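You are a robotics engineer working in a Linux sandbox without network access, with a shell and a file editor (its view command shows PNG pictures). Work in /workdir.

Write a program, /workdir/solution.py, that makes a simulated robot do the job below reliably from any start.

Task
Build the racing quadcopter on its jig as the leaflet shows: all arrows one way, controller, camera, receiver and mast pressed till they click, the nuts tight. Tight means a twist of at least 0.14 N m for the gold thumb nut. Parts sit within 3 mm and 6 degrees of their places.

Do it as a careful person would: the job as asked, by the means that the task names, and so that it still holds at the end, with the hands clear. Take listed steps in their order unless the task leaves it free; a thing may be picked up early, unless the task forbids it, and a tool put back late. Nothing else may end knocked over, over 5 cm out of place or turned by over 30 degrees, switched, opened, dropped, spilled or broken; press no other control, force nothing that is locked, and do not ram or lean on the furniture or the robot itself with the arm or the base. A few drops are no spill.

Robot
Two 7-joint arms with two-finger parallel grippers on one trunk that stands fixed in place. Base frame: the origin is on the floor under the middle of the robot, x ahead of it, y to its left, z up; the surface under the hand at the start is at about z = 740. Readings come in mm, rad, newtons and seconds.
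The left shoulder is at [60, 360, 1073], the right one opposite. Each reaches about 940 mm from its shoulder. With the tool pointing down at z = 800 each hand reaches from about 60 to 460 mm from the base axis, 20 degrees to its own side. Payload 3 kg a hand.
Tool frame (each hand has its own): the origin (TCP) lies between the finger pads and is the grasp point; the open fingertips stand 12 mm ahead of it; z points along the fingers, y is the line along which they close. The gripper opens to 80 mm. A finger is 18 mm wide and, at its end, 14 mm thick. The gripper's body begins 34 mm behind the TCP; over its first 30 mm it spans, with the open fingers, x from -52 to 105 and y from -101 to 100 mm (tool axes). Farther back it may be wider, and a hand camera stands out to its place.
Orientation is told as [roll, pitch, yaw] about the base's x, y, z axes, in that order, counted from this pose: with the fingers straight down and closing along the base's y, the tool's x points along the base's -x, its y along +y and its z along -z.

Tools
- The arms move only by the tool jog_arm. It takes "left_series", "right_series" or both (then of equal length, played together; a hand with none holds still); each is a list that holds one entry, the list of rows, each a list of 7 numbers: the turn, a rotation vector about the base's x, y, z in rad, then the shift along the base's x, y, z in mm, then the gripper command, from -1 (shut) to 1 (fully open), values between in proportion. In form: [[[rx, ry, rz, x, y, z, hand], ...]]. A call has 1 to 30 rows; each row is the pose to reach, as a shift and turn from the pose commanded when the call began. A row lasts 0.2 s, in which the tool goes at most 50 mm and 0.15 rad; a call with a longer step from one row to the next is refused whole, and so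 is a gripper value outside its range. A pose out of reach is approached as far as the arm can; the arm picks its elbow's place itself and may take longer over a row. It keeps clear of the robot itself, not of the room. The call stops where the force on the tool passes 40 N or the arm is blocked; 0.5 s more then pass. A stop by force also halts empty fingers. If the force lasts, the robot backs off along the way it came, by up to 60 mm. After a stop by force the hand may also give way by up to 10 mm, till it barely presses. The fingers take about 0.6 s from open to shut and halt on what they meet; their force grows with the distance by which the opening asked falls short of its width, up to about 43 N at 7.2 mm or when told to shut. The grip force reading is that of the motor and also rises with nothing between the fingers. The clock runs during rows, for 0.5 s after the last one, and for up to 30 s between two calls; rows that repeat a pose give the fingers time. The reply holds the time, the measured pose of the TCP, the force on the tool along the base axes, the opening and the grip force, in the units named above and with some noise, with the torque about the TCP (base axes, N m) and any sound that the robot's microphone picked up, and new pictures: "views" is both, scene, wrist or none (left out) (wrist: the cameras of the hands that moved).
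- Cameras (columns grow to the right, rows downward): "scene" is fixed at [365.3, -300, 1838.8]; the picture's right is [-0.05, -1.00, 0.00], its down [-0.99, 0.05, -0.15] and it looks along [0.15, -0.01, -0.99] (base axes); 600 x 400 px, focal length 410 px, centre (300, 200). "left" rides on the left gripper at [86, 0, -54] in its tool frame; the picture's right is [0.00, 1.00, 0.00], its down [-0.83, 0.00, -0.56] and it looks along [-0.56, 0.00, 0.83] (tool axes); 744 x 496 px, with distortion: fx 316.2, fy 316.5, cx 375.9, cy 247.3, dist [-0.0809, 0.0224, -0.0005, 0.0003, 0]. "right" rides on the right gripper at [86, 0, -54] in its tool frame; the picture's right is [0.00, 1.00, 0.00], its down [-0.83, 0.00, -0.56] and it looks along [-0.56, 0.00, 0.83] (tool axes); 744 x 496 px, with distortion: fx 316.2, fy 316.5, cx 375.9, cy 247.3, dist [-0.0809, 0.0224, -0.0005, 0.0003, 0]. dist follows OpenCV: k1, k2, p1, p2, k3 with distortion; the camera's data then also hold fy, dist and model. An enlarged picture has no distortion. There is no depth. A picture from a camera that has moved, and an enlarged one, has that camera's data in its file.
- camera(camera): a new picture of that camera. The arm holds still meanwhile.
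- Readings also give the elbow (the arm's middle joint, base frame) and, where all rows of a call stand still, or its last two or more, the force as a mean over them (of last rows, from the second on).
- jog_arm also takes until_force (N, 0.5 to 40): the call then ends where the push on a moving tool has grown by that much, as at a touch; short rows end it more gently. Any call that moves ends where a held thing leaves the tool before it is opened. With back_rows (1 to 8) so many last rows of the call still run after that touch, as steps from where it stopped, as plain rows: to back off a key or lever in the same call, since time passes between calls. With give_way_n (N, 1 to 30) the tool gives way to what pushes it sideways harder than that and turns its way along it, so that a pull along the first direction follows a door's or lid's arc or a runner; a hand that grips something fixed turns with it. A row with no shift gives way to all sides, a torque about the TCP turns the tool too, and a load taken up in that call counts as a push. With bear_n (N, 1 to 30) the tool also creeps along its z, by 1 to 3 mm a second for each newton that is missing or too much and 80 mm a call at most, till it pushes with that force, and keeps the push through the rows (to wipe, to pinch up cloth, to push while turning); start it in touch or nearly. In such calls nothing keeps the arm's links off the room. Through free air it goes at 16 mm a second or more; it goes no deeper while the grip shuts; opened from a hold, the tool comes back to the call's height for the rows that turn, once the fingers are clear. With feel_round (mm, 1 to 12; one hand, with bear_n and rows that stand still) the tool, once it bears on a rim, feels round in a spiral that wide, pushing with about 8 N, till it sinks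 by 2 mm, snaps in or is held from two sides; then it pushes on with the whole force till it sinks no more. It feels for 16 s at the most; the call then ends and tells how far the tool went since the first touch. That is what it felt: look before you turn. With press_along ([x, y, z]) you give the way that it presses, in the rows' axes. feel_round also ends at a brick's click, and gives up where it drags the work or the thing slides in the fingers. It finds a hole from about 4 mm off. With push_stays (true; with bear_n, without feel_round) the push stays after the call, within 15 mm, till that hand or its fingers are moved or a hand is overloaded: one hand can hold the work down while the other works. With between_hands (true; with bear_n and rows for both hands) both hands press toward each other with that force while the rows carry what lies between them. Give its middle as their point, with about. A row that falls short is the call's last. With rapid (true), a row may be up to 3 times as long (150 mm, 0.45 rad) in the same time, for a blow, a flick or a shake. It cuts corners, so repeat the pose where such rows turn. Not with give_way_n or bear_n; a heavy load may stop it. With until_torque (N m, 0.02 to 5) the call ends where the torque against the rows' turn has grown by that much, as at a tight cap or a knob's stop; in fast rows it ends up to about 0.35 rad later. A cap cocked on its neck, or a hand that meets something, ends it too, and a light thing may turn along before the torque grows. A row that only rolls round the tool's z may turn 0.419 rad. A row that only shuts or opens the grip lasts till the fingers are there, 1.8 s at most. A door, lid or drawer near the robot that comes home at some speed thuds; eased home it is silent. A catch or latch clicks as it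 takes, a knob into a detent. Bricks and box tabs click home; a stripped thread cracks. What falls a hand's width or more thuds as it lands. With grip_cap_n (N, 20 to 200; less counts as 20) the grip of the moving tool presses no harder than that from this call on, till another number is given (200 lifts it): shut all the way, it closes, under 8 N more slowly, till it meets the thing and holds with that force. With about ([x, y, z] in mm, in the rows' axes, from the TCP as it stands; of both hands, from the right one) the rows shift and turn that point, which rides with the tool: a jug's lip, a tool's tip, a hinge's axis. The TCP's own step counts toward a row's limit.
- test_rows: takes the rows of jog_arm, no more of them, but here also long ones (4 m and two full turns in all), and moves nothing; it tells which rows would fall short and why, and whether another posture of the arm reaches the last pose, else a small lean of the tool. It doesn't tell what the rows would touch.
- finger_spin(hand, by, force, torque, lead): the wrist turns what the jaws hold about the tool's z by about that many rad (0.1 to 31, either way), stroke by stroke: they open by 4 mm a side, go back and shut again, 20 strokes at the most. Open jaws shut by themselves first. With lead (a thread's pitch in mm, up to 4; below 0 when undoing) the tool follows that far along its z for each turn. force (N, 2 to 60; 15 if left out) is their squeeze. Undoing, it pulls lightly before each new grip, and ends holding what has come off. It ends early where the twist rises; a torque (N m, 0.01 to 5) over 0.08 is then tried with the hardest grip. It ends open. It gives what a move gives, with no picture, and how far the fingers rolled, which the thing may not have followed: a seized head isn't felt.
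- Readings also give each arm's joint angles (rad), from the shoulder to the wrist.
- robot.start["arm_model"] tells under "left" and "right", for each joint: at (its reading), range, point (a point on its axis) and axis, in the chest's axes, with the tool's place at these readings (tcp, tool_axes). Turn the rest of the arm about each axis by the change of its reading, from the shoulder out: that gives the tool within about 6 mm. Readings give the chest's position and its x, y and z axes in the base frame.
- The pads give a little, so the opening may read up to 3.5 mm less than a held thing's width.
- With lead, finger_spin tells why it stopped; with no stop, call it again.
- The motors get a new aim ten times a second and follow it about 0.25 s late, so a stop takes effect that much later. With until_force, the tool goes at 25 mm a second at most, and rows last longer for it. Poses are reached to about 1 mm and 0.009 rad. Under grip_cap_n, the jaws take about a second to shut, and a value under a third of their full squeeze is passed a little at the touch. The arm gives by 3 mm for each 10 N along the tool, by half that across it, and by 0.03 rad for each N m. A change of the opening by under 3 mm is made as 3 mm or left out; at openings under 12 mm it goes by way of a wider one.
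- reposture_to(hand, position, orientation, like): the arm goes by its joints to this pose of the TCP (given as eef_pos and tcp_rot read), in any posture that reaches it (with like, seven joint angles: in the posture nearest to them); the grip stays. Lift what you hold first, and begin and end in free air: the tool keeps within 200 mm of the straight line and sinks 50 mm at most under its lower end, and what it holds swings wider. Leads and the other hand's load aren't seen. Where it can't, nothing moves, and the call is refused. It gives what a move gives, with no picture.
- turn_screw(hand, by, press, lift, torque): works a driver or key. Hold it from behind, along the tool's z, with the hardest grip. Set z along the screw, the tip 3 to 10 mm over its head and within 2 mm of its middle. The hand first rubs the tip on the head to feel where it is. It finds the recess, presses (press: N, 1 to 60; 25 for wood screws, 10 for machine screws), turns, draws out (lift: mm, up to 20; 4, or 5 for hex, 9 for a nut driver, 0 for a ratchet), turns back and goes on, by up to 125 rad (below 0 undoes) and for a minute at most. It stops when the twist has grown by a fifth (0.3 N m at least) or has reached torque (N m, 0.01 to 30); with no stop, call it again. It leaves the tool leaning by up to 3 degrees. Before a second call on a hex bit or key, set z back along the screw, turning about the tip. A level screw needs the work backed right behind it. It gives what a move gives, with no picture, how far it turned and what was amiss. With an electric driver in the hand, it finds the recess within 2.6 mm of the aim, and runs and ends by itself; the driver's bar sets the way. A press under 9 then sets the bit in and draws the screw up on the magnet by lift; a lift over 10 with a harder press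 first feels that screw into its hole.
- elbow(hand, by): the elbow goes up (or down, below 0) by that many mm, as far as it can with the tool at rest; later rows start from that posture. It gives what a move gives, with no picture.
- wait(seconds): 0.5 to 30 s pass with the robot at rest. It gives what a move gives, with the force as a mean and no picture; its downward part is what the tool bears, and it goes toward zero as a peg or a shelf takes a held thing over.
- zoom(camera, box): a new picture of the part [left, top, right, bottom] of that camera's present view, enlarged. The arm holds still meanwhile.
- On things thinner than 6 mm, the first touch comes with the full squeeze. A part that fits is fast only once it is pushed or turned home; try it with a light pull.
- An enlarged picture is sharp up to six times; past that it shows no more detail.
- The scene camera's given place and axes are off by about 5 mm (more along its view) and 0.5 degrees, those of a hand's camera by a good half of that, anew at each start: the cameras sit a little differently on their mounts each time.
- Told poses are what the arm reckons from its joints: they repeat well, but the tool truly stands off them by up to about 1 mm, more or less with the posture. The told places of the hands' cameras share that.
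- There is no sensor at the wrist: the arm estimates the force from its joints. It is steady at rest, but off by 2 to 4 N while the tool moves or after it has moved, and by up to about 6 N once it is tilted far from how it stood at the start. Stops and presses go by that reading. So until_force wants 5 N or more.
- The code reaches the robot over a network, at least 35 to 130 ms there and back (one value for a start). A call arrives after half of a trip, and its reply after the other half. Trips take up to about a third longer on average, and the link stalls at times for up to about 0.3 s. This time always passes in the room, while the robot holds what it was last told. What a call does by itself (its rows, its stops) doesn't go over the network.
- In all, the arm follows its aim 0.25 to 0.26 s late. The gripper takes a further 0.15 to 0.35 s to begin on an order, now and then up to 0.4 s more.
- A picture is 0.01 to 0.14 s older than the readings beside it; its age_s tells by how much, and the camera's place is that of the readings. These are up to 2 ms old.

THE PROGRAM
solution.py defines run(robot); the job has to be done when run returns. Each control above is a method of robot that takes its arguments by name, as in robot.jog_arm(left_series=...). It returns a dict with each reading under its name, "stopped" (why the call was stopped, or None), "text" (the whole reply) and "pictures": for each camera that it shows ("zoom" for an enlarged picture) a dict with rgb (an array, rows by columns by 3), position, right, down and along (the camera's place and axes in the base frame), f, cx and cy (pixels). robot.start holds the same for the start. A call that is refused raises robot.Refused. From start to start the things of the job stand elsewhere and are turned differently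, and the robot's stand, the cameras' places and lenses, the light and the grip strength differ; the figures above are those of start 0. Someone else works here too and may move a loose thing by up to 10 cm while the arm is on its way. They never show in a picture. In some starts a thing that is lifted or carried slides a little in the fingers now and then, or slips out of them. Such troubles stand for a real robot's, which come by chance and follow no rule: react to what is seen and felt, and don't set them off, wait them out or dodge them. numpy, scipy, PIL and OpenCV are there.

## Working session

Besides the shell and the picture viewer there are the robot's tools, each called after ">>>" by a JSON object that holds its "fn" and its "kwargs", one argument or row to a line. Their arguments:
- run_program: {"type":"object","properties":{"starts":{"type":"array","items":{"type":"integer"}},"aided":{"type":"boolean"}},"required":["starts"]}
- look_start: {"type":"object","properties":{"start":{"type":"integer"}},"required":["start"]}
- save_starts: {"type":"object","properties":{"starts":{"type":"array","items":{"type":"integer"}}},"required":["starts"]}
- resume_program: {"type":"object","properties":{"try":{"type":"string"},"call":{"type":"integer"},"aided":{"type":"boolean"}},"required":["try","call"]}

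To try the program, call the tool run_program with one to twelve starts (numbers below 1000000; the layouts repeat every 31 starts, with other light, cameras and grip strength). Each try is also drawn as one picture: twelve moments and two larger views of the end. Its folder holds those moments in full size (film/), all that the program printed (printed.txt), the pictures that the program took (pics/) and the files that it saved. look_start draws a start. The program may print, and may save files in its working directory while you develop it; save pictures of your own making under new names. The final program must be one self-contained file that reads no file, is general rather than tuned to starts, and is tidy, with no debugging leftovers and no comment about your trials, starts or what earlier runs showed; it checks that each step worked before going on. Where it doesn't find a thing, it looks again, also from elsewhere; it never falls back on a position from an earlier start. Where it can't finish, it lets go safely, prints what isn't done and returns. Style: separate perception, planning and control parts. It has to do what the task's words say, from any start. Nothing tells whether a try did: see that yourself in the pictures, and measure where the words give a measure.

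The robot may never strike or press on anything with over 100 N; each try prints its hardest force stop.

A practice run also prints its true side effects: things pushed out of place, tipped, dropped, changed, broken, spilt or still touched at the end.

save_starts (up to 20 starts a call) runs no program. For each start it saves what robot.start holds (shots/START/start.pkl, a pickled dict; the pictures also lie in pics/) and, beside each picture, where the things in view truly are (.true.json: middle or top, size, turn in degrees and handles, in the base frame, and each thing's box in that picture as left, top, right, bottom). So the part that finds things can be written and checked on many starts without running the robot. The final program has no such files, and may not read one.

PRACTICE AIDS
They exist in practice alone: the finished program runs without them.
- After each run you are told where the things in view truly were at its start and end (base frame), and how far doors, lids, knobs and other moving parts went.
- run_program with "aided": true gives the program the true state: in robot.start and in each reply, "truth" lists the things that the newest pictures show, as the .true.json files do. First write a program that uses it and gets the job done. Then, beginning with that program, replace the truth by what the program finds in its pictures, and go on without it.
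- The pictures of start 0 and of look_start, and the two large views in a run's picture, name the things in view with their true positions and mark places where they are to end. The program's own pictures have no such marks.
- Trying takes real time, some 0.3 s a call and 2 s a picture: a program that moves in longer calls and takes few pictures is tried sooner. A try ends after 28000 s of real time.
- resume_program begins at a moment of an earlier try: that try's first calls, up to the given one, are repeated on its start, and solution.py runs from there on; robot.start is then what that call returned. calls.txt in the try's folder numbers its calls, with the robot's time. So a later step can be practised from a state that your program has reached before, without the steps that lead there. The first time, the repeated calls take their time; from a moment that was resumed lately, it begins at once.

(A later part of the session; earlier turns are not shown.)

```bash
cd /workdir && cat src/e_*.py src/f_*.py src/g_*.py
```

```text
# =====================================================================================
# Planning, part 1: an arm's kinematics
# =====================================================================================

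WRIST_REACH = 705.0
BALL = unit(np.array([p for p in itertools.product((-1, -0.4, 0.4, 1), repeat=3) if np.abs(p).max() == 1]))


class Arm:
    def __init__(self, start, side):
        model = start["arm_model"][side]
        axes, origin = np.array(start["chest axes"]), np.array(start["chest position"])
        self.rest, self.limits = np.array(model["at"]), np.array(model["range"])
        self.points, self.axes = np.array(model["point"]) @ axes + origin, unit(np.array(model["axis"]) @ axes)
        self.tool = shift(*np.array(model["tcp"]) @ axes + origin)
        self.tool[:3, :3] = Rotation.from_matrix((np.array(model["tool_axes"]) @ axes).T).as_matrix()
        self.shoulder = self.points[0]
        self.crosses = np.cross(self.axes[:, None], np.eye(3)[None]).transpose(0, 2, 1)
        self.squares = self.crosses @ self.crosses

    def forward(self, joints):
        """The tool's pose, and each joint's place and axis."""
        angles = (joints - self.rest)[:, None, None]
        links = np.tile(np.eye(4), (7, 1, 1))
        links[:, :3, :3] += np.sin(angles) * self.crosses + (1 - np.cos(angles)) * self.squares
        links[:, :3, 3] = self.points - np.einsum("kij,kj->ki", links[:, :3, :3], self.points)
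        for k in range(1, 7):
            links[k] = links[k - 1] @ links[k]
        points = np.einsum("kij,kj->ki", links[:, :3, :3], self.points) + links[:, :3, 3]
        return links[6] @ self.tool, points, np.einsum("kij,kj->ki", links[:, :3, :3], self.axes)

    def track(self, joints, pose, rounds=12):
        """The joints that reach the pose with the least motion from these, or None."""
        for _ in range(rounds):
            tool, points, axes = self.forward(joints)
            spin = cv2.Rodrigues(pose[:3, :3] @ tool[:3, :3].T)[0].ravel()
            miss = np.r_[(pose[:3, 3] - tool[:3, 3]) / 1000, spin]
            if norm(miss[:3]) < 5e-4 and norm(spin) < 2e-3:
                return joints
            slopes = np.vstack([np.cross(axes, tool[:3, 3] - points).T / 1000, axes.T])
            change = slopes.T @ np.linalg.solve(slopes @ slopes.T + 1e-5 * np.eye(6), miss)
            joints = joints + change * min(1, 0.4 / np.abs(change).max())
        return None

    def posture(self, pose):
        """The joints that reach the pose with the elbow up, or None."""
        behind = pose[:3, 3] - 100 * pose[:3, 2] - self.shoulder
        if norm(behind) > WRIST_REACH + 95:
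            return None
        joints = np.array([np.arctan2(behind[1], behind[0]) * self.axes[0, 2], 0.3, 0, 1.8, 0, 1.04, 0])
        tool, _, axes = self.forward(joints)
        joints[6] = np.arctan2(np.cross(tool[:3, 1], pose[:3, 1]) @ axes[6], tool[:3, 1] @ pose[:3, 1])
        joints = self.track(joints, pose, 25)
        if joints is not None:
            joints[6] = self.limits[6].mean() + wrap(joints[6] - self.limits[6].mean())
        return joints

    def slack(self, joints):
        """How far (rad) the joints are from the ends of their ranges; below zero also when the arm is too stretched."""
        stretch = norm(self.forward(joints)[1][5] - self.shoulder) - WRIST_REACH
        return min((joints - self.limits[:, 0]).min(), (self.limits[:, 1] - joints).min()) - max(stretch, 0) / 10

    def balls(self, joints):
        """Middles and radii of balls that cover the arm from the elbow on; the last three cover the hand."""
        tool, points, axes = self.forward(joints)
        elbow, wrist, flange, beside = points[3], points[5], points[6], 72 * axes[5] * self.axes[0, 2]
        middles = [elbow + 45 * axes[3], elbow - 45 * axes[3], wrist, wrist + beside]
        middles += [flange - height * tool[:3, 2] for height in (20, 85, 150)]
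        middles += [elbow + share * (wrist - elbow) + aside * beside
                    for share, aside in ((0.2, 0), (0.4, 0.2), (0.6, 0.7), (0.8, 1))]
        middles += list(apply(tool, [(0, -55, -60), (0, 55, -60), (65, 0, -60)]))
        return np.array(middles), np.array([72, 72, 64, 62, 52, 54, 58, 72, 68, 60, 56, 65, 65, 50.0])
# =====================================================================================
# Planning, part 2: what stands where, and how high the hand has to be to clear it
# =====================================================================================

TIGHT, WIDE, ROOMY = 1.2, 4.0, 12.0  # sideways margins: for the fingers, for the rest of the hand, and on the way


def looked_up(first, heights, places, pitch=1.0):
    """The heights of a grid with an empty border, at these places."""
    rows, columns = (np.clip(places[..., k] / pitch - first[k] + 0.5, 0, heights.shape[k] - 1).astype(np.intp)
                     for k in (0, 1))
    return heights[rows, columns]


class Thing:
    """Something on the table; doubt is how far off (mm) its pose may be."""

    def __init__(self, kind, pose, doubt):
        self.kind, self.shape, self.seat = kind, SHAPES[kind], None
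        self.put(pose, doubt)

    def put(self, pose, doubt):
        self.pose, self.doubt, self.reliefs = pose, doubt, {}
        self.middle, corners = apply(pose, self.shape.middle), apply(pose, self.shape.corners)
        self.low, self.high = corners.min(0), corners.max(0)

    @property
    def body(self):
        return self.shape, self.pose

    def heights(self, places, margin):
        """How high the thing reaches within that margin of each place; 0 where it is farther off."""
        if not self.reliefs:
            first, top, _, _ = self.shape.relief(self.pose)
            self.reliefs[0] = first, np.maximum(top, 0)
        grow = round(margin + self.doubt) if margin else 0
        if grow not in self.reliefs:
            first, top = self.reliefs[0]
            disc = cv2.getStructuringElement(cv2.MORPH_ELLIPSE, (2 * grow + 1,) * 2)
            self.reliefs[grow] = first - grow, cv2.dilate(np.pad(top, grow), disc)
        return looked_up(*self.reliefs[grow], places)

    def lies_on(self, other):
        if (self.low[:2] > other.high[:2]).any() or (self.high[:2] < other.low[:2]).any():
            return False
        first, _, owner, foot = self.shape.relief(self.pose)
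        below = other.heights(np.argwhere(owner >= 0) + first, 0)
        gaps = (foot[owner >= 0] - below)[below > 0]
        return len(gaps) > 8 and np.median(gaps) > -2.5


class World:
    def __init__(self, level):
        self.level, self.things, self.walls, self.jig = level, [], [], None
        self.hints, self.random = [], np.random.default_rng(0)
        self.clutter = np.zeros(2), np.zeros((1, 1), np.float32), 1.0

    def loose(self, kind=None):
        return [thing for thing in self.things if thing.kind in KIT and not thing.seat and kind in (None, thing.kind)]

    def missing(self, kind):
        return KIT[kind] - sum(thing.kind == kind for thing in self.things)

    def seated(self):
        return [thing for thing in self.things if thing.seat]

    def occupant(self, seat):
        return next((thing for thing in self.things if thing.seat is seat), None)

    def heights(self, places, margin, things):
        """How high the table, the walls or these things reach within that margin of each place."""
        heights = np.full(places.shape[:-1], self.level, np.float32)
        flat_list = places.reshape(-1, places.shape[-1])
        low, high = flat_list.min(0), flat_list.max(0)
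        for thing in things:
            reach = margin + thing.doubt + 1
            near = (thing.low[:2] - reach < high[:2]).all() and (thing.high[:2] + reach > low[:2]).all()
            if near and (len(low) < 3 or thing.high[2] + 30 > low[2]):
                np.maximum(heights, thing.heights(places, margin), out=heights)
        for out, distance in self.walls:
            if (np.maximum(low[:2] * out[:2], high[:2] * out[:2])).sum() > distance - margin:
                heights[places[..., :2] @ out[:2] > distance - margin] = 1e4
        return heights

    def rise(self, points, margin, things):
        """How far each set of points has to go up to be over all that is within the margin; far below zero, a bound."""
        return np.maximum((self.heights(points, margin, things) - points[..., 2]).max(-1), -30)

    def clutter_at(self, places):
        """How high something that is no known thing may reach at each place."""
        first, heights, pitch = self.clutter
        return self.level + looked_up(first, heights, places, pitch)

    def others(self, *left_out):
        return [thing for thing in self.things if thing not in left_out]


def skin_of(solids, spacing):
    """Points over the outside of these solids."""
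    points = np.vstack([solid.skin(spacing) for solid in solids])
    return points[np.min([solid.gaps(points) for solid in solids], axis=0) > -1]


@functools.cache
def part_points(kind):
    return skin_of(SHAPES[kind].solids, 3.5)


FINGER_POINTS = skin_of([Solid(corners) for corners in finger_solids(0)[:3] + palm_solids(0)[:1]], 2.6)
PALM_POINTS = skin_of([Solid(corners) for corners in palm_solids(0)[2:]], 8.0)
PALM_POINTS = PALM_POINTS[(PALM_POINTS[:, 2] > -99) | (norm(PALM_POINTS[:, :2]) > 45)]


def finger_points(width):
    one = FINGER_POINTS + [0, width / 2, 0]
    return np.vstack([one, one * [-1, -1, 1]])


def finger_rise(world, poses, width, things, margin=TIGHT):
    return world.rise(placed(poses, finger_points(width)), margin, things) + 0.3


def palm_rise(world, poses, things, margin=WIDE):
    return world.rise(placed(poses, PALM_POINTS), margin, things) + 2.5
# =====================================================================================
# Planning, part 3: routes, grasps, and places to set a part down
# =====================================================================================

Grasp = namedtuple("Grasp", "pose opening pinch firm cost")
Load = namedtuple("Load", "thing hold")  # a part in the hand, and its pose in the tool's frame
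LEANS = np.array([0, 15, -15, 28, -26, 40, 50]) * DEG  # about the closing line; above zero the camera goes up
LEAN_AT_RELEASE = {"standoff": 9 * DEG, "mast": 9 * DEG, "nut": 15 * DEG, "camera": 20 * DEG, "receiver": 20 * DEG,
                   "controller": 30 * DEG, "power board": 30 * DEG}
STRIDE, SWING = 46.0, 0.14  # the longest step and turn of one row


def raised(pose, height):
    return shift(z=height) @ pose


def heading_of(tool):
    return np.arctan2(-tool[0, 1], tool[1, 1])


def leg(start, end, long_way=False):
    """Rows that lead straight from one pose to another, start and end gently, and turn the short or the long way."""
    yaw = wrap(heading_of(end) - heading_of(start))
    yaw -= long_way * np.copysign(2 * np.pi, yaw)
    tip = step_between(start, turn(z=-yaw) @ end)[3:]
    travel = end[:3, 3] - start[:3, 3]
    length = max(norm(travel) / STRIDE, np.hypot(yaw, norm(tip)) / SWING, 0.01)
    steps = np.array([0.45] + [1.0] * max(0, int(np.ceil(length - 0.9))) + [0.45] * int(length > 0.45))
    rows = []
    for share in np.cumsum(steps) / steps.sum():
        rows.append(turn(z=share * yaw) @ turn(*share * tip) @ start)
        rows[-1][:3, 3] = start[:3, 3] + share * travel
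    return rows


class Planner:
    """Plans for one arm, while the other one stands still; its balls are in beside."""

    def __init__(self, world, arm, beside):
        self.world, self.arm, self.beside = world, arm, beside

    def arm_clear(self, joints):
        middles, radii = self.arm.balls(joints)
        gaps = norm(middles[:, None] - self.beside[0]) - radii[:, None] - self.beside[1]
        points = (middles[:, None] + radii[:, None, None] * BALL)[:-3].reshape(-1, 3)
        return gaps.min() > 40 and self.world.rise(points, WIDE, self.world.things) < -5

    def reaches(self, pose):
        joints = self.arm.posture(pose)
        return joints is not None and self.arm.slack(joints) > 0.22 and self.arm_clear(joints)

    def simulate(self, joints, rows):
        """The joints at the end of the rows, or None where the arm would not get through."""
        least = min(0.12, self.arm.slack(joints) - 0.01)
        clear = self.arm_clear(joints)
        for number, row in enumerate(rows):
            joints = self.arm.track(joints, row)
            if joints is None or self.arm.slack(joints) < least:
                return None
            if clear and (len(rows) - number) % 2 and not self.arm_clear(joints):
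                return None
        return joints

    def headroom(self, poses, width, load, margin=ROOMY):
        """How far the hand, with its load, has to go up at each pose to pass over everything."""
        poses, things = np.array(poses), self.world.others(load and load.thing)
        points = [finger_points(width)[::3], PALM_POINTS[::2]]
        points += [apply(load.hold, part_points(load.thing.kind))] if load else []
        return self.world.rise(placed(poses, np.vstack(points)), margin, things) + margin

    def route(self, start, joints, end, width, load=None, onward=()):
        """Rows from start to end that touch nothing, and after which the arm can go onward; or None."""
        middle = (start[:3, 3] + end[:3, 3]) / 2
        ends = max(start[2, 3], end[2, 3])
        for long_way, back, height in itertools.product((False, True), (0, 130), (0, ends, ends + 45, ends + 140)):
            above = [raised(pose, max(0, height - pose[2, 3])) for pose in (start, end)]
            across = leg(*above, long_way)
            if back:
                way = unit((self.world.jig.middle - [200, 0, 0] - middle) * [1, 1, 0]) * back
                across = [shift(*way * np.sin(np.pi * share)) @ row
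                          for share, row in zip(np.linspace(0, 1, len(across) + 1)[1:], across)]
            dense = [moved(a, step_between(a, b) * share) for a, b in zip([above[0]] + across, across)
                     for share in (0.33, 0.67, 1)]
            if self.headroom(dense, width, load, WIDE).max() > -2:
                continue
            far = [pose for pose in dense if min(norm((pose - other)[:2, 3]) for other in above) > 25]
            if far and self.headroom(far, width, load).max() > 0:
                continue
            rows = leg(start, above[0]) + [above[0]] if above[0][2, 3] > start[2, 3] + 0.5 else []
            for row in across:
                rows += subdivided((rows or [start])[-1], row)
            rows += [above[1]] + leg(above[1], end) if above[1][2, 3] > end[2, 3] + 0.5 else []
            if self.simulate(joints, rows + list(onward)) is not None:
                return rows
        return None

    def viewpoint(self, grasp):
        """The pose, a little way back from the grasp, from which the open hand's camera looks at the part."""
        for pose in (grasp.pose @ shift(z=-50), raised(grasp.pose, 50)):
            rise = self.headroom([pose], FULLY_OPEN, None, WIDE)[0] + 4
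            if rise < 45:
                return raised(pose, max(0, rise))
        return None

    def hover(self, pose, width, load, least=10.0):
        """The pose straight above this one from which the hand can set off."""
        for height in np.arange(least, 130, 8):
            if self.headroom([raised(pose, height)], width, load, WIDE)[0] < -3:
                return raised(pose, height)
        return raised(pose, 130)


def subdivided(start, end):
    step = step_between(start, end)
    count = int(max(norm(step[:3]) / 49.5, norm(step[3:]) / 0.148)) + 1
    return [moved(start, step * k / count) for k in range(1, count + 1)]


def tool_frame(across, ahead):
    pose = np.eye(4)
    ahead = unit(ahead - (ahead @ across) * across)
    pose[:3, :3] = np.c_[np.cross(across, ahead), across, ahead]
    return pose


def pinch_poses(pose, pinch):
    """Each way to set the fingers at this pinch of a part: the tool's pose, its lean, and whether it is square on."""
    point, upright = apply(pose, pinch.point), pose[2, 2] > 0.85
    lines = np.outer((1, -1), unit(np.array(pinch.axis, float))) if pinch.axis else at_height(circle(0, 0, 1, 24), 0)
    for across in lines @ pose[:3, :3].T:
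        if abs(across[2]) > (0.45 if pinch.axis or upright else 0.14):
            continue
        if upright:
            yield shift(*point) @ tool_frame(across, -pose[:3, 2]) @ shift(z=pinch.sink - 12), 0.0, True
        for closing in [unit(across * [1, 1, 0])] * int(abs(across[2]) < 0.27) + [across] * int(abs(across[2]) > 0.14):
            for lean in LEANS[int(pose[2, 2] > 0.9995):]:
                inset = shift(4.5 * np.clip(lean / 0.5, -1, 1), 0, pinch.sink * (1 - 0.3 * abs(lean)) - 12)
                yield shift(*point) @ tool_frame(closing, -UP) @ turn(y=-lean) @ inset, lean, False


def grasps(world, thing, things):
    """The grasps of a part at which the hand touches none of these things, cheapest first."""
    found = []
    for pinch in PINCHES[thing.kind]:
        options = list(pinch_poses(thing.pose, pinch))
        if not options:
            continue
        poses = np.array([option[0] for option in options])
        depth = apply(thing.pose, pinch.point)[2] - placed(poses, finger_solids(pinch.width)[0][:, :] )[..., 2].min(1)
        depth = np.minimum(depth, apply(thing.pose, pinch.point)[2]
                           - placed(poses, finger_solids(pinch.width)[3])[..., 2].min(1) + 20 * np.abs(poses[:, 2, 1]))
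        shut = np.maximum(finger_rise(world, poses, pinch.width, things), palm_rise(world, poses, things + [thing]))
        todo = np.flatnonzero(shut < depth - pinch.least + 1e-6)
        for play, price in ((13, 0.0), (7.5, 0.5)):
            opening = min(pinch.width + play, FULLY_OPEN)
            if not len(todo):
                break
            rise = np.maximum(shut[todo], finger_rise(world, poses[todo], opening, things + [thing])).clip(0)
            fits = rise < (depth - pinch.least)[todo] + 1e-6
            chosen, rise, todo = todo[fits], rise[fits], todo[~fits]
            if not len(chosen):
                continue
            final = poses[chosen].copy()
            final[:, 2, 3] += rise
            palm = placed(final, PALM_POINTS[::3])
            price = price + 0.5 * (finger_rise(world, final, opening, things, WIDE) > 1)
            price = price + 0.5 * (palm_rise(world, final, things, ROOMY) > -3)
            price = price + 1.5 * ((world.clutter_at(palm) > palm[..., 2]).sum(1) > 2)
            for pose, index, extra in zip(final, chosen, price + rise / 8):
                _, lean, square = options[index]
                found.append(Grasp(pose, opening, pinch, square and pinch.cost < 1, pinch.cost + abs(lean) * 1.5 + extra))
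    return sorted(found, key=lambda grasp: grasp.cost)


def seat_options(world, seat, load, width):
    """The ways to bring a part to its seat, as (cost, tool pose, opening at which to let go), cheapest first."""
    spins = np.linspace(0, 2 * np.pi, 24, endpoint=False) if seat.kind in ROUND else [0]
    poses = np.array([world.jig.pose @ seat.pose @ turn(z=spin) @ inverse(load.hold) for spin in spins])
    things = world.others(load.thing)
    shut = np.maximum(finger_rise(world, poses, width, things), palm_rise(world, poses, things))
    options = {}
    for play, price in ((5, 1.0), (8, 0.4), (13, 0.0)):
        opening = min(width + play, FULLY_OPEN)
        rise = np.maximum(shut, finger_rise(world, poses, opening, things))
        price = price + 0.5 * (finger_rise(world, poses, opening, things, WIDE) > 0.5)
        options.update({k: (price[k], poses[k], opening) for k in np.flatnonzero(rise < 0.6)})
    return sorted(options.values(), key=lambda option: option[0])


def rest_of(kind, pose):
    """The number of the rest that this pose is nearest to."""
    if kind in ROUND:
        return int(np.argmin([abs(rest[2, 2] - pose[2, 2]) for rest in rests(kind)]))
    return int(np.argmax([rest[2, :3] @ pose[2, :3] for rest in rests(kind)]))


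@functools.cache
def turns_to_upright(kind):
    """For each rest of a part, how many times it has to be set down anew until it stands upright."""
    ups = [rest[2, :3] for rest in rests(kind)]
    lines = [unit(np.array(pinch.axis or ALONG, float)) for pinch in PINCHES[kind]]
    counts = [0] + [4] * (len(ups) - 1)
    for _, (a, b) in itertools.product(range(3), itertools.permutations(range(len(ups)), 2)):
        if ups[a] @ ups[b] > -0.3 and any(abs(line @ ups[a]) < 0.3 and abs(line @ ups[b]) < 0.3 for line in lines):
            counts[a] = min(counts[a], counts[b] + 1)
    return counts


def releases(level, load, opening):
    """The ways to set the load down at the origin of a bare table, as (turns to upright left, cost, part pose)."""
    kind, found = load.thing.kind, []
    hand = np.vstack([finger_points(opening)[::2] - 0, PALM_POINTS[::3]])
    margins = np.where(hand[:, 2] < -33, 3.0, 0.2)
    for number, rest in enumerate(rests(kind)):
        if kind in ROUND and number:
            down = inverse(load.hold)[:2, 2]
            rest = rest @ turn(z=np.arctan2(-rest[2, 1], -rest[2, 0]) - np.arctan2(down[1], down[0]))
        tool = rest @ inverse(load.hold)
        if abs(tool[2, 1]) > 0.45:
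            continue
        for lean in np.arange(0, LEAN_AT_RELEASE.get(kind, 6 * DEG) + 1e-6, 3 * DEG):
            pose = turn(*tool[:3, 1] * lean * np.sign(np.cross(tool[:3, 2], -UP) @ tool[:3, 1])) @ rest
            pose = raised(pose, -apply(pose, load.thing.shape.corners)[:, 2].min())
            drop = max(0.0, (margins - apply(pose @ inverse(load.hold), hand)[:, 2]).max())
            if drop < (2.5 if load.thing.shape.radius < 50 else 7) and (pose @ inverse(load.hold))[2, 2] < -0.35:
                found.append((turns_to_upright(kind)[number], 4 * lean + drop / 3, raised(pose, level + drop), rest))
                break
    return sorted(found, key=lambda release: release[:2])


def free_spots(world, thing, shoulders):
    """Places on the bare table, within easy reach from these shoulders, that have room for a part; best first."""
    jig, pitch = world.jig.middle, 5.0
    places = np.stack(np.mgrid[jig[0] - 340:jig[0] + 220:pitch, jig[1] - 420:jig[1] + 520:pitch], -1)
    taken = world.heights(places, WIDE, world.others(thing)) > world.level + 1
    taken |= world.clutter_at(places) > world.level + 1
    taken |= (np.abs(places - jig[:2]) < np.abs(world.jig.high - jig)[:2] + 15).all(-1)
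    room = distance_transform_edt(np.pad(~taken, 1))[1:-1, 1:-1] * pitch
    reach = np.max([norm(places - shoulder[:2]) for shoulder in shoulders], axis=0)
    cost = (-np.minimum(room - 0.8 * thing.shape.radius, 40) / 12 + np.maximum(reach - 680, 0) / 30
            + norm(places - thing.middle[:2]) / 600 + norm(places - jig[:2]) / 400)
    cost[(room < min(thing.shape.radius, 34) + 4) | (reach > 840)] = np.inf
    spots = []
    while len(spots) < 14 and np.isfinite(cost.min()):
        spots.append(places[np.unravel_index(cost.argmin(), cost.shape)])
        cost[norm(places - spots[-1]) < 30] = np.inf
    return spots
```

```bash
cd /workdir && cat src/h_*.py src/i_*.py
```

```text
# =====================================================================================
# Control, part 1: an arm with its gripper and camera
# =====================================================================================

GRIP_CAP = 60.0  # above the full squeeze; it only makes the fingers shut more gently


def camera_pose(picture):
    pose = shift(*picture["position"])
    axes = np.array([picture["right"], picture["down"], picture["along"]]).T
    pose[:3, :3] = Rotation.from_matrix(axes).as_matrix()
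    return pose


class Hand:
    """Moves count from the measured pose, so that each one also makes up for what the one before fell short."""

    def __init__(self, robot, side):
        self.robot, self.side, self.arm = robot, side, Arm(robot.start, side)
        self.read(robot.start)
        self.opening, self.load, self.held_width = FULLY_OPEN, None, 0.0
        picture = robot.start["pictures"][side]
        self.mount = inverse(self.pose) @ camera_pose(picture)
        self.lens, self.neutral = View(picture, np.eye(4)), table_colour([picture["rgb"]])

    def read(self, reply):
        def reading(name):
            return np.array(reply[f"{self.side}_{name}"], float)

        self.pose = np.eye(4)
        self.pose[:3, :3] = Rotation.from_euler("xyz", reading("tcp_rot")).as_matrix() @ TOOL_DOWN[:3, :3]
        self.pose[:3, 3] = reading("eef_pos")
        self.joints, self.width, self.force = reading("joint angles"), float(reading("width")), reading("force")
        self.text, self.stopped = reply["text"], reply["stopped"]
        log.reply(self, reply)  #dev

    def use(self, tool, **arguments):
        self.read(getattr(self.robot, tool)(hand=self.side, **arguments))

    def jog(self, steps, **options):
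        """One call with these steps (a shift, then a turn) from the present aim. Returns why it stopped, or None."""
        grip = float(np.clip(2 * self.opening / FULLY_OPEN - 1, -1, 1))
        rows = [[float(number) for number in (*step[3:], *step[:3], grip)] for step in steps]
        log.call(self, rows, options)  #dev
        self.read(self.robot.jog_arm(**{f"{self.side}_series": [rows]}, **options))
        return self.stopped

    def follow(self, poses, **options):
        """Goes through the poses. Returns why it did not get to the last one, or None."""
        poses = list(poses)
        while poses:
            poses = subdivided(self.pose, poses[0]) + poses[1:]
            steps = [step_between(self.pose, pose) for pose in poses[:30]]
            steps = list(itertools.takewhile(lambda step: norm(step[3:]) < 2.9, steps))
            if self.jog(steps, **options):
                return self.stopped
            miss, poses = step_between(self.pose, poses[len(steps) - 1]), poses[len(steps):]
            if norm(miss[:3]) > 15 or norm(miss[3:]) > 0.12:
                return "the arm fell short"
        return None

    def go(self, pose, **options):
        return self.follow(leg(self.pose, pose), **options)

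    def creep(self, pose, stride, **options):
        """Goes straight to the pose in rows of about that length."""
        step = step_between(self.pose, pose)
        count = int(np.clip(np.ceil(max(norm(step[:3]) / stride, norm(step[3:]) / 0.05)), 1, 30))
        return self.jog([step * (k + 1) / count for k in range(count)], **options)

    def hold_still(self, rows=1):
        self.jog(np.zeros((rows, 6)))

    def touch(self, pose, stride, force, near):
        """Creeps toward the pose till the hand meets something, and returns whether it did.

        The force reading wanders, so a stop that is not near the height expected counts only if it comes twice.
        """
        for _ in range(4):
            height = self.pose[2, 3]
            if not self.creep(pose, stride, until_force=force):
                return False
            if self.pose[2, 3] < near or self.pose[2, 3] > height - 0.4:
                break
        return True

    def grip(self, opening):
        """Moves the fingers; a stop by force halts them, so the order is then given again."""
        self.opening = opening
        for _ in range(3):
            if not self.jog(np.zeros((1, 6)), grip_cap_n=GRIP_CAP):
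                break

    def look(self, around=None):
        """A picture; enlarged to show these points, if any are given."""
        camera = self.pose @ self.mount
        if around is None:
            picture = self.robot.camera(camera=self.side)["pictures"][self.side]
        else:
            pixels = np.clip(self.lens.pixels(apply(inverse(camera), around)), 0, self.lens.size)
            share = np.clip((np.ptp(pixels, axis=0) / self.lens.size).max(), 1 / 6, 0.999)
            half = share * self.lens.size / 2
            middle = np.clip((pixels.min(0) + pixels.max(0)) / 2, half, self.lens.size - half)
            edges = np.r_[middle - half, middle + half].tolist()
            picture = self.robot.zoom(camera=self.side, box=edges)["pictures"]["zoom"]
        view = View(picture, camera, [(hand_shape(round(self.width)), self.pose)], self.neutral)
        log.view(self, view, picture)  #dev
        return view
# =====================================================================================
# Perception, part 3: keeping the world up to date from pictures
# =====================================================================================

SURE = 0.53  # the score from which a thing counts as seen
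WALL_GAP = 19.0  # between the table and the walls
FINGERS = Shape([(None, solid) for solid in finger_solids(FULLY_OPEN)])
SEARCH_ORDER = ("bottom plate", "top plate", "deck plate", "orange arm", "white arm", "mast", "power board",
                "controller", "receiver", "camera", "standoff", "nut")


def mount_from_fingers(view, tool):
    """Where the camera truly sits on the tool, from a picture of the open fingers."""
    view = view.within(tool)
    view.hiders, view.mask = [], None
    steps = grid((7, 0.5), (7, 0.5), (9, 1.5), 0, 0, 0)
    steps[:, :3] = steps[:, :3] @ view.camera[:3, :3].T
    rough = best_step(FINGERS, np.eye(4), [view], steps, 0.3)[0]
    fit = refine(FINGERS, rough, [view], [2, 2, 2, 0.001, 0.001, 0.001], (1, 0.6, 0.4))
    view.camera = inverse(fit.pose) @ view.camera
    return view, fit.score


def calibrate(mounts, finger_views, shots, jig):
    """Refines the cameras' mounts and the jig's pose together. A shot is (number of its mount, tool pose, view)."""
    def mount(k, numbers):
        return mounts[k] @ motion(numbers[6 * k + 6:6 * k + 12])

    sights = [(FINGERS, view, lambda numbers, k=k: inverse(mount(k, numbers))) for k, view in enumerate(finger_views)]
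    sights += [(SHAPES["jig"], view, lambda numbers, k=k, tool=tool: inverse(tool @ mount(k, numbers)) @ moved(jig, numbers))
               for k, tool, view in shots]
    spreads = np.r_[3, 3, 1, 0.001, 0.001, 0.02, np.tile([1, 1, 1, 0.006, 0.006, 0.006], len(mounts))]
    numbers, score, _ = align(sights, spreads, (4, 2.5, 1.5, 1, 0.6, 0.4), 400)
    return [mount(k, numbers) for k in range(len(mounts))], moved(jig, numbers), score


def in_work_area(world, place):
    inside = all(place @ out < distance for out, distance in world.walls)
    return inside and -450 < place[0] - world.jig.middle[0] < 420 and abs(place[1] - world.jig.middle[1]) < 560


def hidden_by(views, things):
    return [view.behind([thing.body for thing in things]) for view in views]


def find_furniture(world, views):
    """Adds the leaflets and the walls behind the table's edges."""
    world.things += [Thing("leaflet", entry.pose, 2 + 30 * (entry.score < 0.55)) for entry in find_leaflets(views, world.jig.pose)]
    views = hidden_by(views, world.things[1:])
    for heading in (-np.pi / 2, 0):
        out, distance, score = find_table_edge(views, world.jig.pose, heading)
        if score > 0.3:
            world.walls.append((out, distance + WALL_GAP))


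def find_holders(world, views):
    """Adds the rack and the peg strip, which stand beside the jig."""
    views = hidden_by(views, [thing for thing in world.things if thing is not world.jig])
    for kind in ("rack", "peg strip"):
        fixtures = [thing for thing in world.things if thing.kind in ("jig", "rack")]
        entry = find_wooden(kind, views, world.level, world.jig.middle - [0, 110, 0], fixtures)
        log("found", kind, entry.pose[:2, 3].round(), round(yaw_of(entry.pose) / DEG), round(entry.score, 2))  #dev
        if entry.score > 0.25:
            world.things.append(Thing(kind, entry.pose, 2.0))


def find_parts(world, views, kinds, fallen=False):
    """Adds those parts of these kinds that are not yet known, and notes where doubtful ones lie."""
    views = hidden_by(views, [thing for thing in world.things if thing.kind == "leaflet" or "plate" in thing.kind])
    for kind in kinds:
        usual = {"camera": 3, "standoff": 2}.get(kind, 1)
        for lying, least in [(slice(0, usual), SURE)] * 2 + [(slice(usual, None), SURE + 0.1)] * fallen:
            for entry in find(kind, world.missing(kind), views, world.level, world.things, lying,
                              lambda place: in_work_area(world, place), world.random) if world.missing(kind) else []:
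                log("found", kind, apply(entry.pose, SHAPES[kind].middle).round(), round(entry.score, 2), round(tilt_of(entry.pose) / DEG))  #dev
                if entry.score > least:
                    world.things.append(Thing(kind, entry.pose, 2.0))
                    views = hidden_by(views, world.things[-1:]) if "plate" in kind else views
                elif entry.score > 0.3:
                    world.hints.append(entry)


def find_everything(world, views):
    find_furniture(world, views)
    find_parts(world, views, SEARCH_ORDER[:3])
    find_holders(world, views)
    find_parts(world, views, SEARCH_ORDER[3:])
    find_clutter(world, views)


def find_clutter(world, views):
    pitch, first = 5.0, np.array([30, -180])
    places = (np.stack(np.mgrid[:200, :340], -1) + first) * pitch
    views = hidden_by(views, [thing for thing in world.things if thing.kind == "leaflet"])
    heights = clutter_heights(views, world.things, places.reshape(-1, 2), world.level).reshape(places.shape[:2])
    heights = cv2.morphologyEx(np.nan_to_num(heights, nan=5).astype(np.float32), cv2.MORPH_OPEN, np.ones((2, 2), np.uint8))
    world.clutter = first - 1, np.pad(cv2.dilate(heights, np.ones((3, 3), np.uint8)), 1), pitch


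def laid_flat(kind, pose, level, eye):
    """The nearest pose in which the thing rests on that level, moved along the line of sight."""
    shape, rest = SHAPES[kind], rests(kind)[rest_of(kind, pose)]
    up = rest[2, :3]
    if kind in ROUND and abs(up[2]) < 0.9:
        up = np.r_[unit(pose[2, :2]) * norm(up[:2]), up[2]]
    axis, middle = np.cross(pose[:3, :3] @ up, UP), apply(pose, shape.middle)
    pose = shift(*middle) @ turn(*unit(axis) * np.arcsin(min(norm(axis), 1))) @ shift(*-middle) @ pose
    ray = middle - eye
    return shift(*ray * (level - apply(pose, shape.corners)[:, 2].min()) / ray[2]) @ pose


def close_fit(world, thing, pose, view):
    """A loose part's pose near this one in a close picture, flat on what lies under it if that fits, and its score."""
    kind, shape = thing.kind, thing.shape
    spins = 0 if kind in ROUND and pose[2, 2] > 0.9 else (0.11, max(0.02, 1.2 / shape.radius))
    rough = best_step(shape, pose, [view], grid((6, 1.2), (6, 1.2), 0, 0, 0, spins), 0.7)[0]
    fits = [refine(shape, start, [view], [3, 3, 2.5, 0.1, 0.1, 0.1], reaches, 300)
            for start, reaches in ((rough, (1.5, 1, 0.6, 0.4, 0.3)), (pose, (5, 3, 2, 1.2, 0.7, 0.4, 0.3)))]
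    best = max(fits, key=lambda fit: fit.score)
    under = world.heights(apply(best.pose, part_points(kind))[:, :2], 0, [
        other for other in world.others(thing) if other.low[2] < apply(best.pose, shape.corners)[:, 2].min() + 1
        and other.kind != "leaflet" and (other.kind not in KIT or thing.lies_on(other))])
    flats = [refine(shape, laid_flat(kind, best.pose, level, view.eye), [view], [2, 2, 0.15, 0.001, 0.001, 0.1],
                    (1.5, 0.8, 0.4, 0.3), 300) for level in {world.level, *np.percentile(under, (30, 80), method="nearest")}]
    flat_fit = max(flats, key=lambda fit: fit.score)
    log("  close", kind, round(best.score, 2), round(flat_fit.score, 2), round(tilt_of(best.pose) / DEG, 1))  #dev
    best = flat_fit if flat_fit.score > 0.88 * best.score else best
    pattern = patterns(kind)[rest_of(kind, best.pose)]
    pose = right_way_round(pattern, best.pose, [view], [1, 1, 0.3, 0.01, 0.01, 0.05], (1, 0.6, 0.3))
    colours = pattern.scores(pose[None], [view])[0]
    log("  colours", round(colours, 2))  #dev
    return pose, best.score * min(1.0, colours / 0.5) ** 0.5


def centred(load, grasp):
    """The load as the closing fingers leave it: square between their pads."""
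    hold, pinch = load.hold, grasp.pinch
    point = apply(hold, pinch.point)
    if pinch.axis:
        line = hold[:3, :3] @ unit(np.array(pinch.axis, float))
        spin = np.cross(line * np.sign(line[1]), ACROSS) * ([0, 0, 1] if "plate" in load.thing.kind else 1)
    else:
        spin = np.cross(hold[:3, 2], hold[:3, 2] * [1, 0, 1])
    return Load(load.thing, shift(*point * [1, 0, 1]) @ turn(*spin) @ shift(*-point) @ hold)


def held_fit(view, tool, load):
    """The load with its pose in the fingers as the picture shows it, and a score. It may have slid."""
    shape, view = load.thing.shape, view.within(tool)
    thin = 0.03 if "plate" in load.thing.kind else 0.006
    best = refine(shape, load.hold, [view], [1.0, 0.3, 0.25, thin, 0.012, 0.008], (1.5, 0.8, 0.4, 0.25, 0.2))
    rough = best_step(shape, load.hold, [view], grid((12, 1), 0, (8, 1), 0, (0.36, max(0.03, 1 / shape.radius)), 0), 0.5)[0]
    slid = refine(shape, rough, [view], [2, 0.5, 2, 0.03, 0.06, 0.02], (1.5, 1, 0.6, 0.4, 0.25, 0.2))
    log("  held", load.thing.kind, round(best.score, 2), step_between(load.hold, best.pose) * [1, 1, 1, 57, 57, 57], round(slid.score, 2), step_between(load.hold, slid.pose) * [1, 1, 1, 57, 57, 57])  #dev
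    best = slid if slid.score > best.score + 0.07 else best
    return Load(load.thing, best.pose), best.score


@functools.lru_cache(maxsize=2)
def build_shape(filled):
    """The jig with parts on the seats of these numbers, as one shape."""
    members = [(SHAPES["jig"], np.eye(4))] + [(SHAPES[SEATS[k].kind], SEATS[k].pose) for k in filled]
    return Shape([(None, apply(pose, solid.corners)) for shape, pose in members for solid in shape.solids],
                 [(None, apply(pose, mark)) for shape, pose in members for _, mark in shape.marks])


def build_fit(world, view):
    """The jig's pose as this picture shows the jig and what is built on it."""
    shape = build_shape(tuple(k for k, seat in enumerate(SEATS) if world.occupant(seat)))
    fit = refine(shape, world.jig.pose, [view], [1, 1, 0.25, 0.001, 0.001, 0.005], (1.5, 0.8, 0.4, 0.25), 2500)
    log("  build", round(fit.score, 2), step_between(world.jig.pose, fit.pose) * [1, 1, 1, 57, 57, 57])  #dev
    return fit


def missed_in(views, thing, world):
    """Whether the pictures show the place of a part well, and show that it is not there."""
    tall = [other for other in world.others(thing, world.jig) if other.high[2] > thing.high[2] and other.shape.radius > 50]
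    views = best_views(thing.shape, thing.pose, hidden_by(views, tall), 3)
    points = apply(thing.pose, thing.shape.points)
    if not views or max(view.sees(points).mean() for view in views) < 0.8:
        return False
    poses = stepped(thing.shape, thing.pose, grid((3, 1.5), (3, 1.5), 0, 0, 0, 0))
    return patterns(thing.kind)[rest_of(thing.kind, thing.pose)].scores(poses, views).max() < 0.55
```

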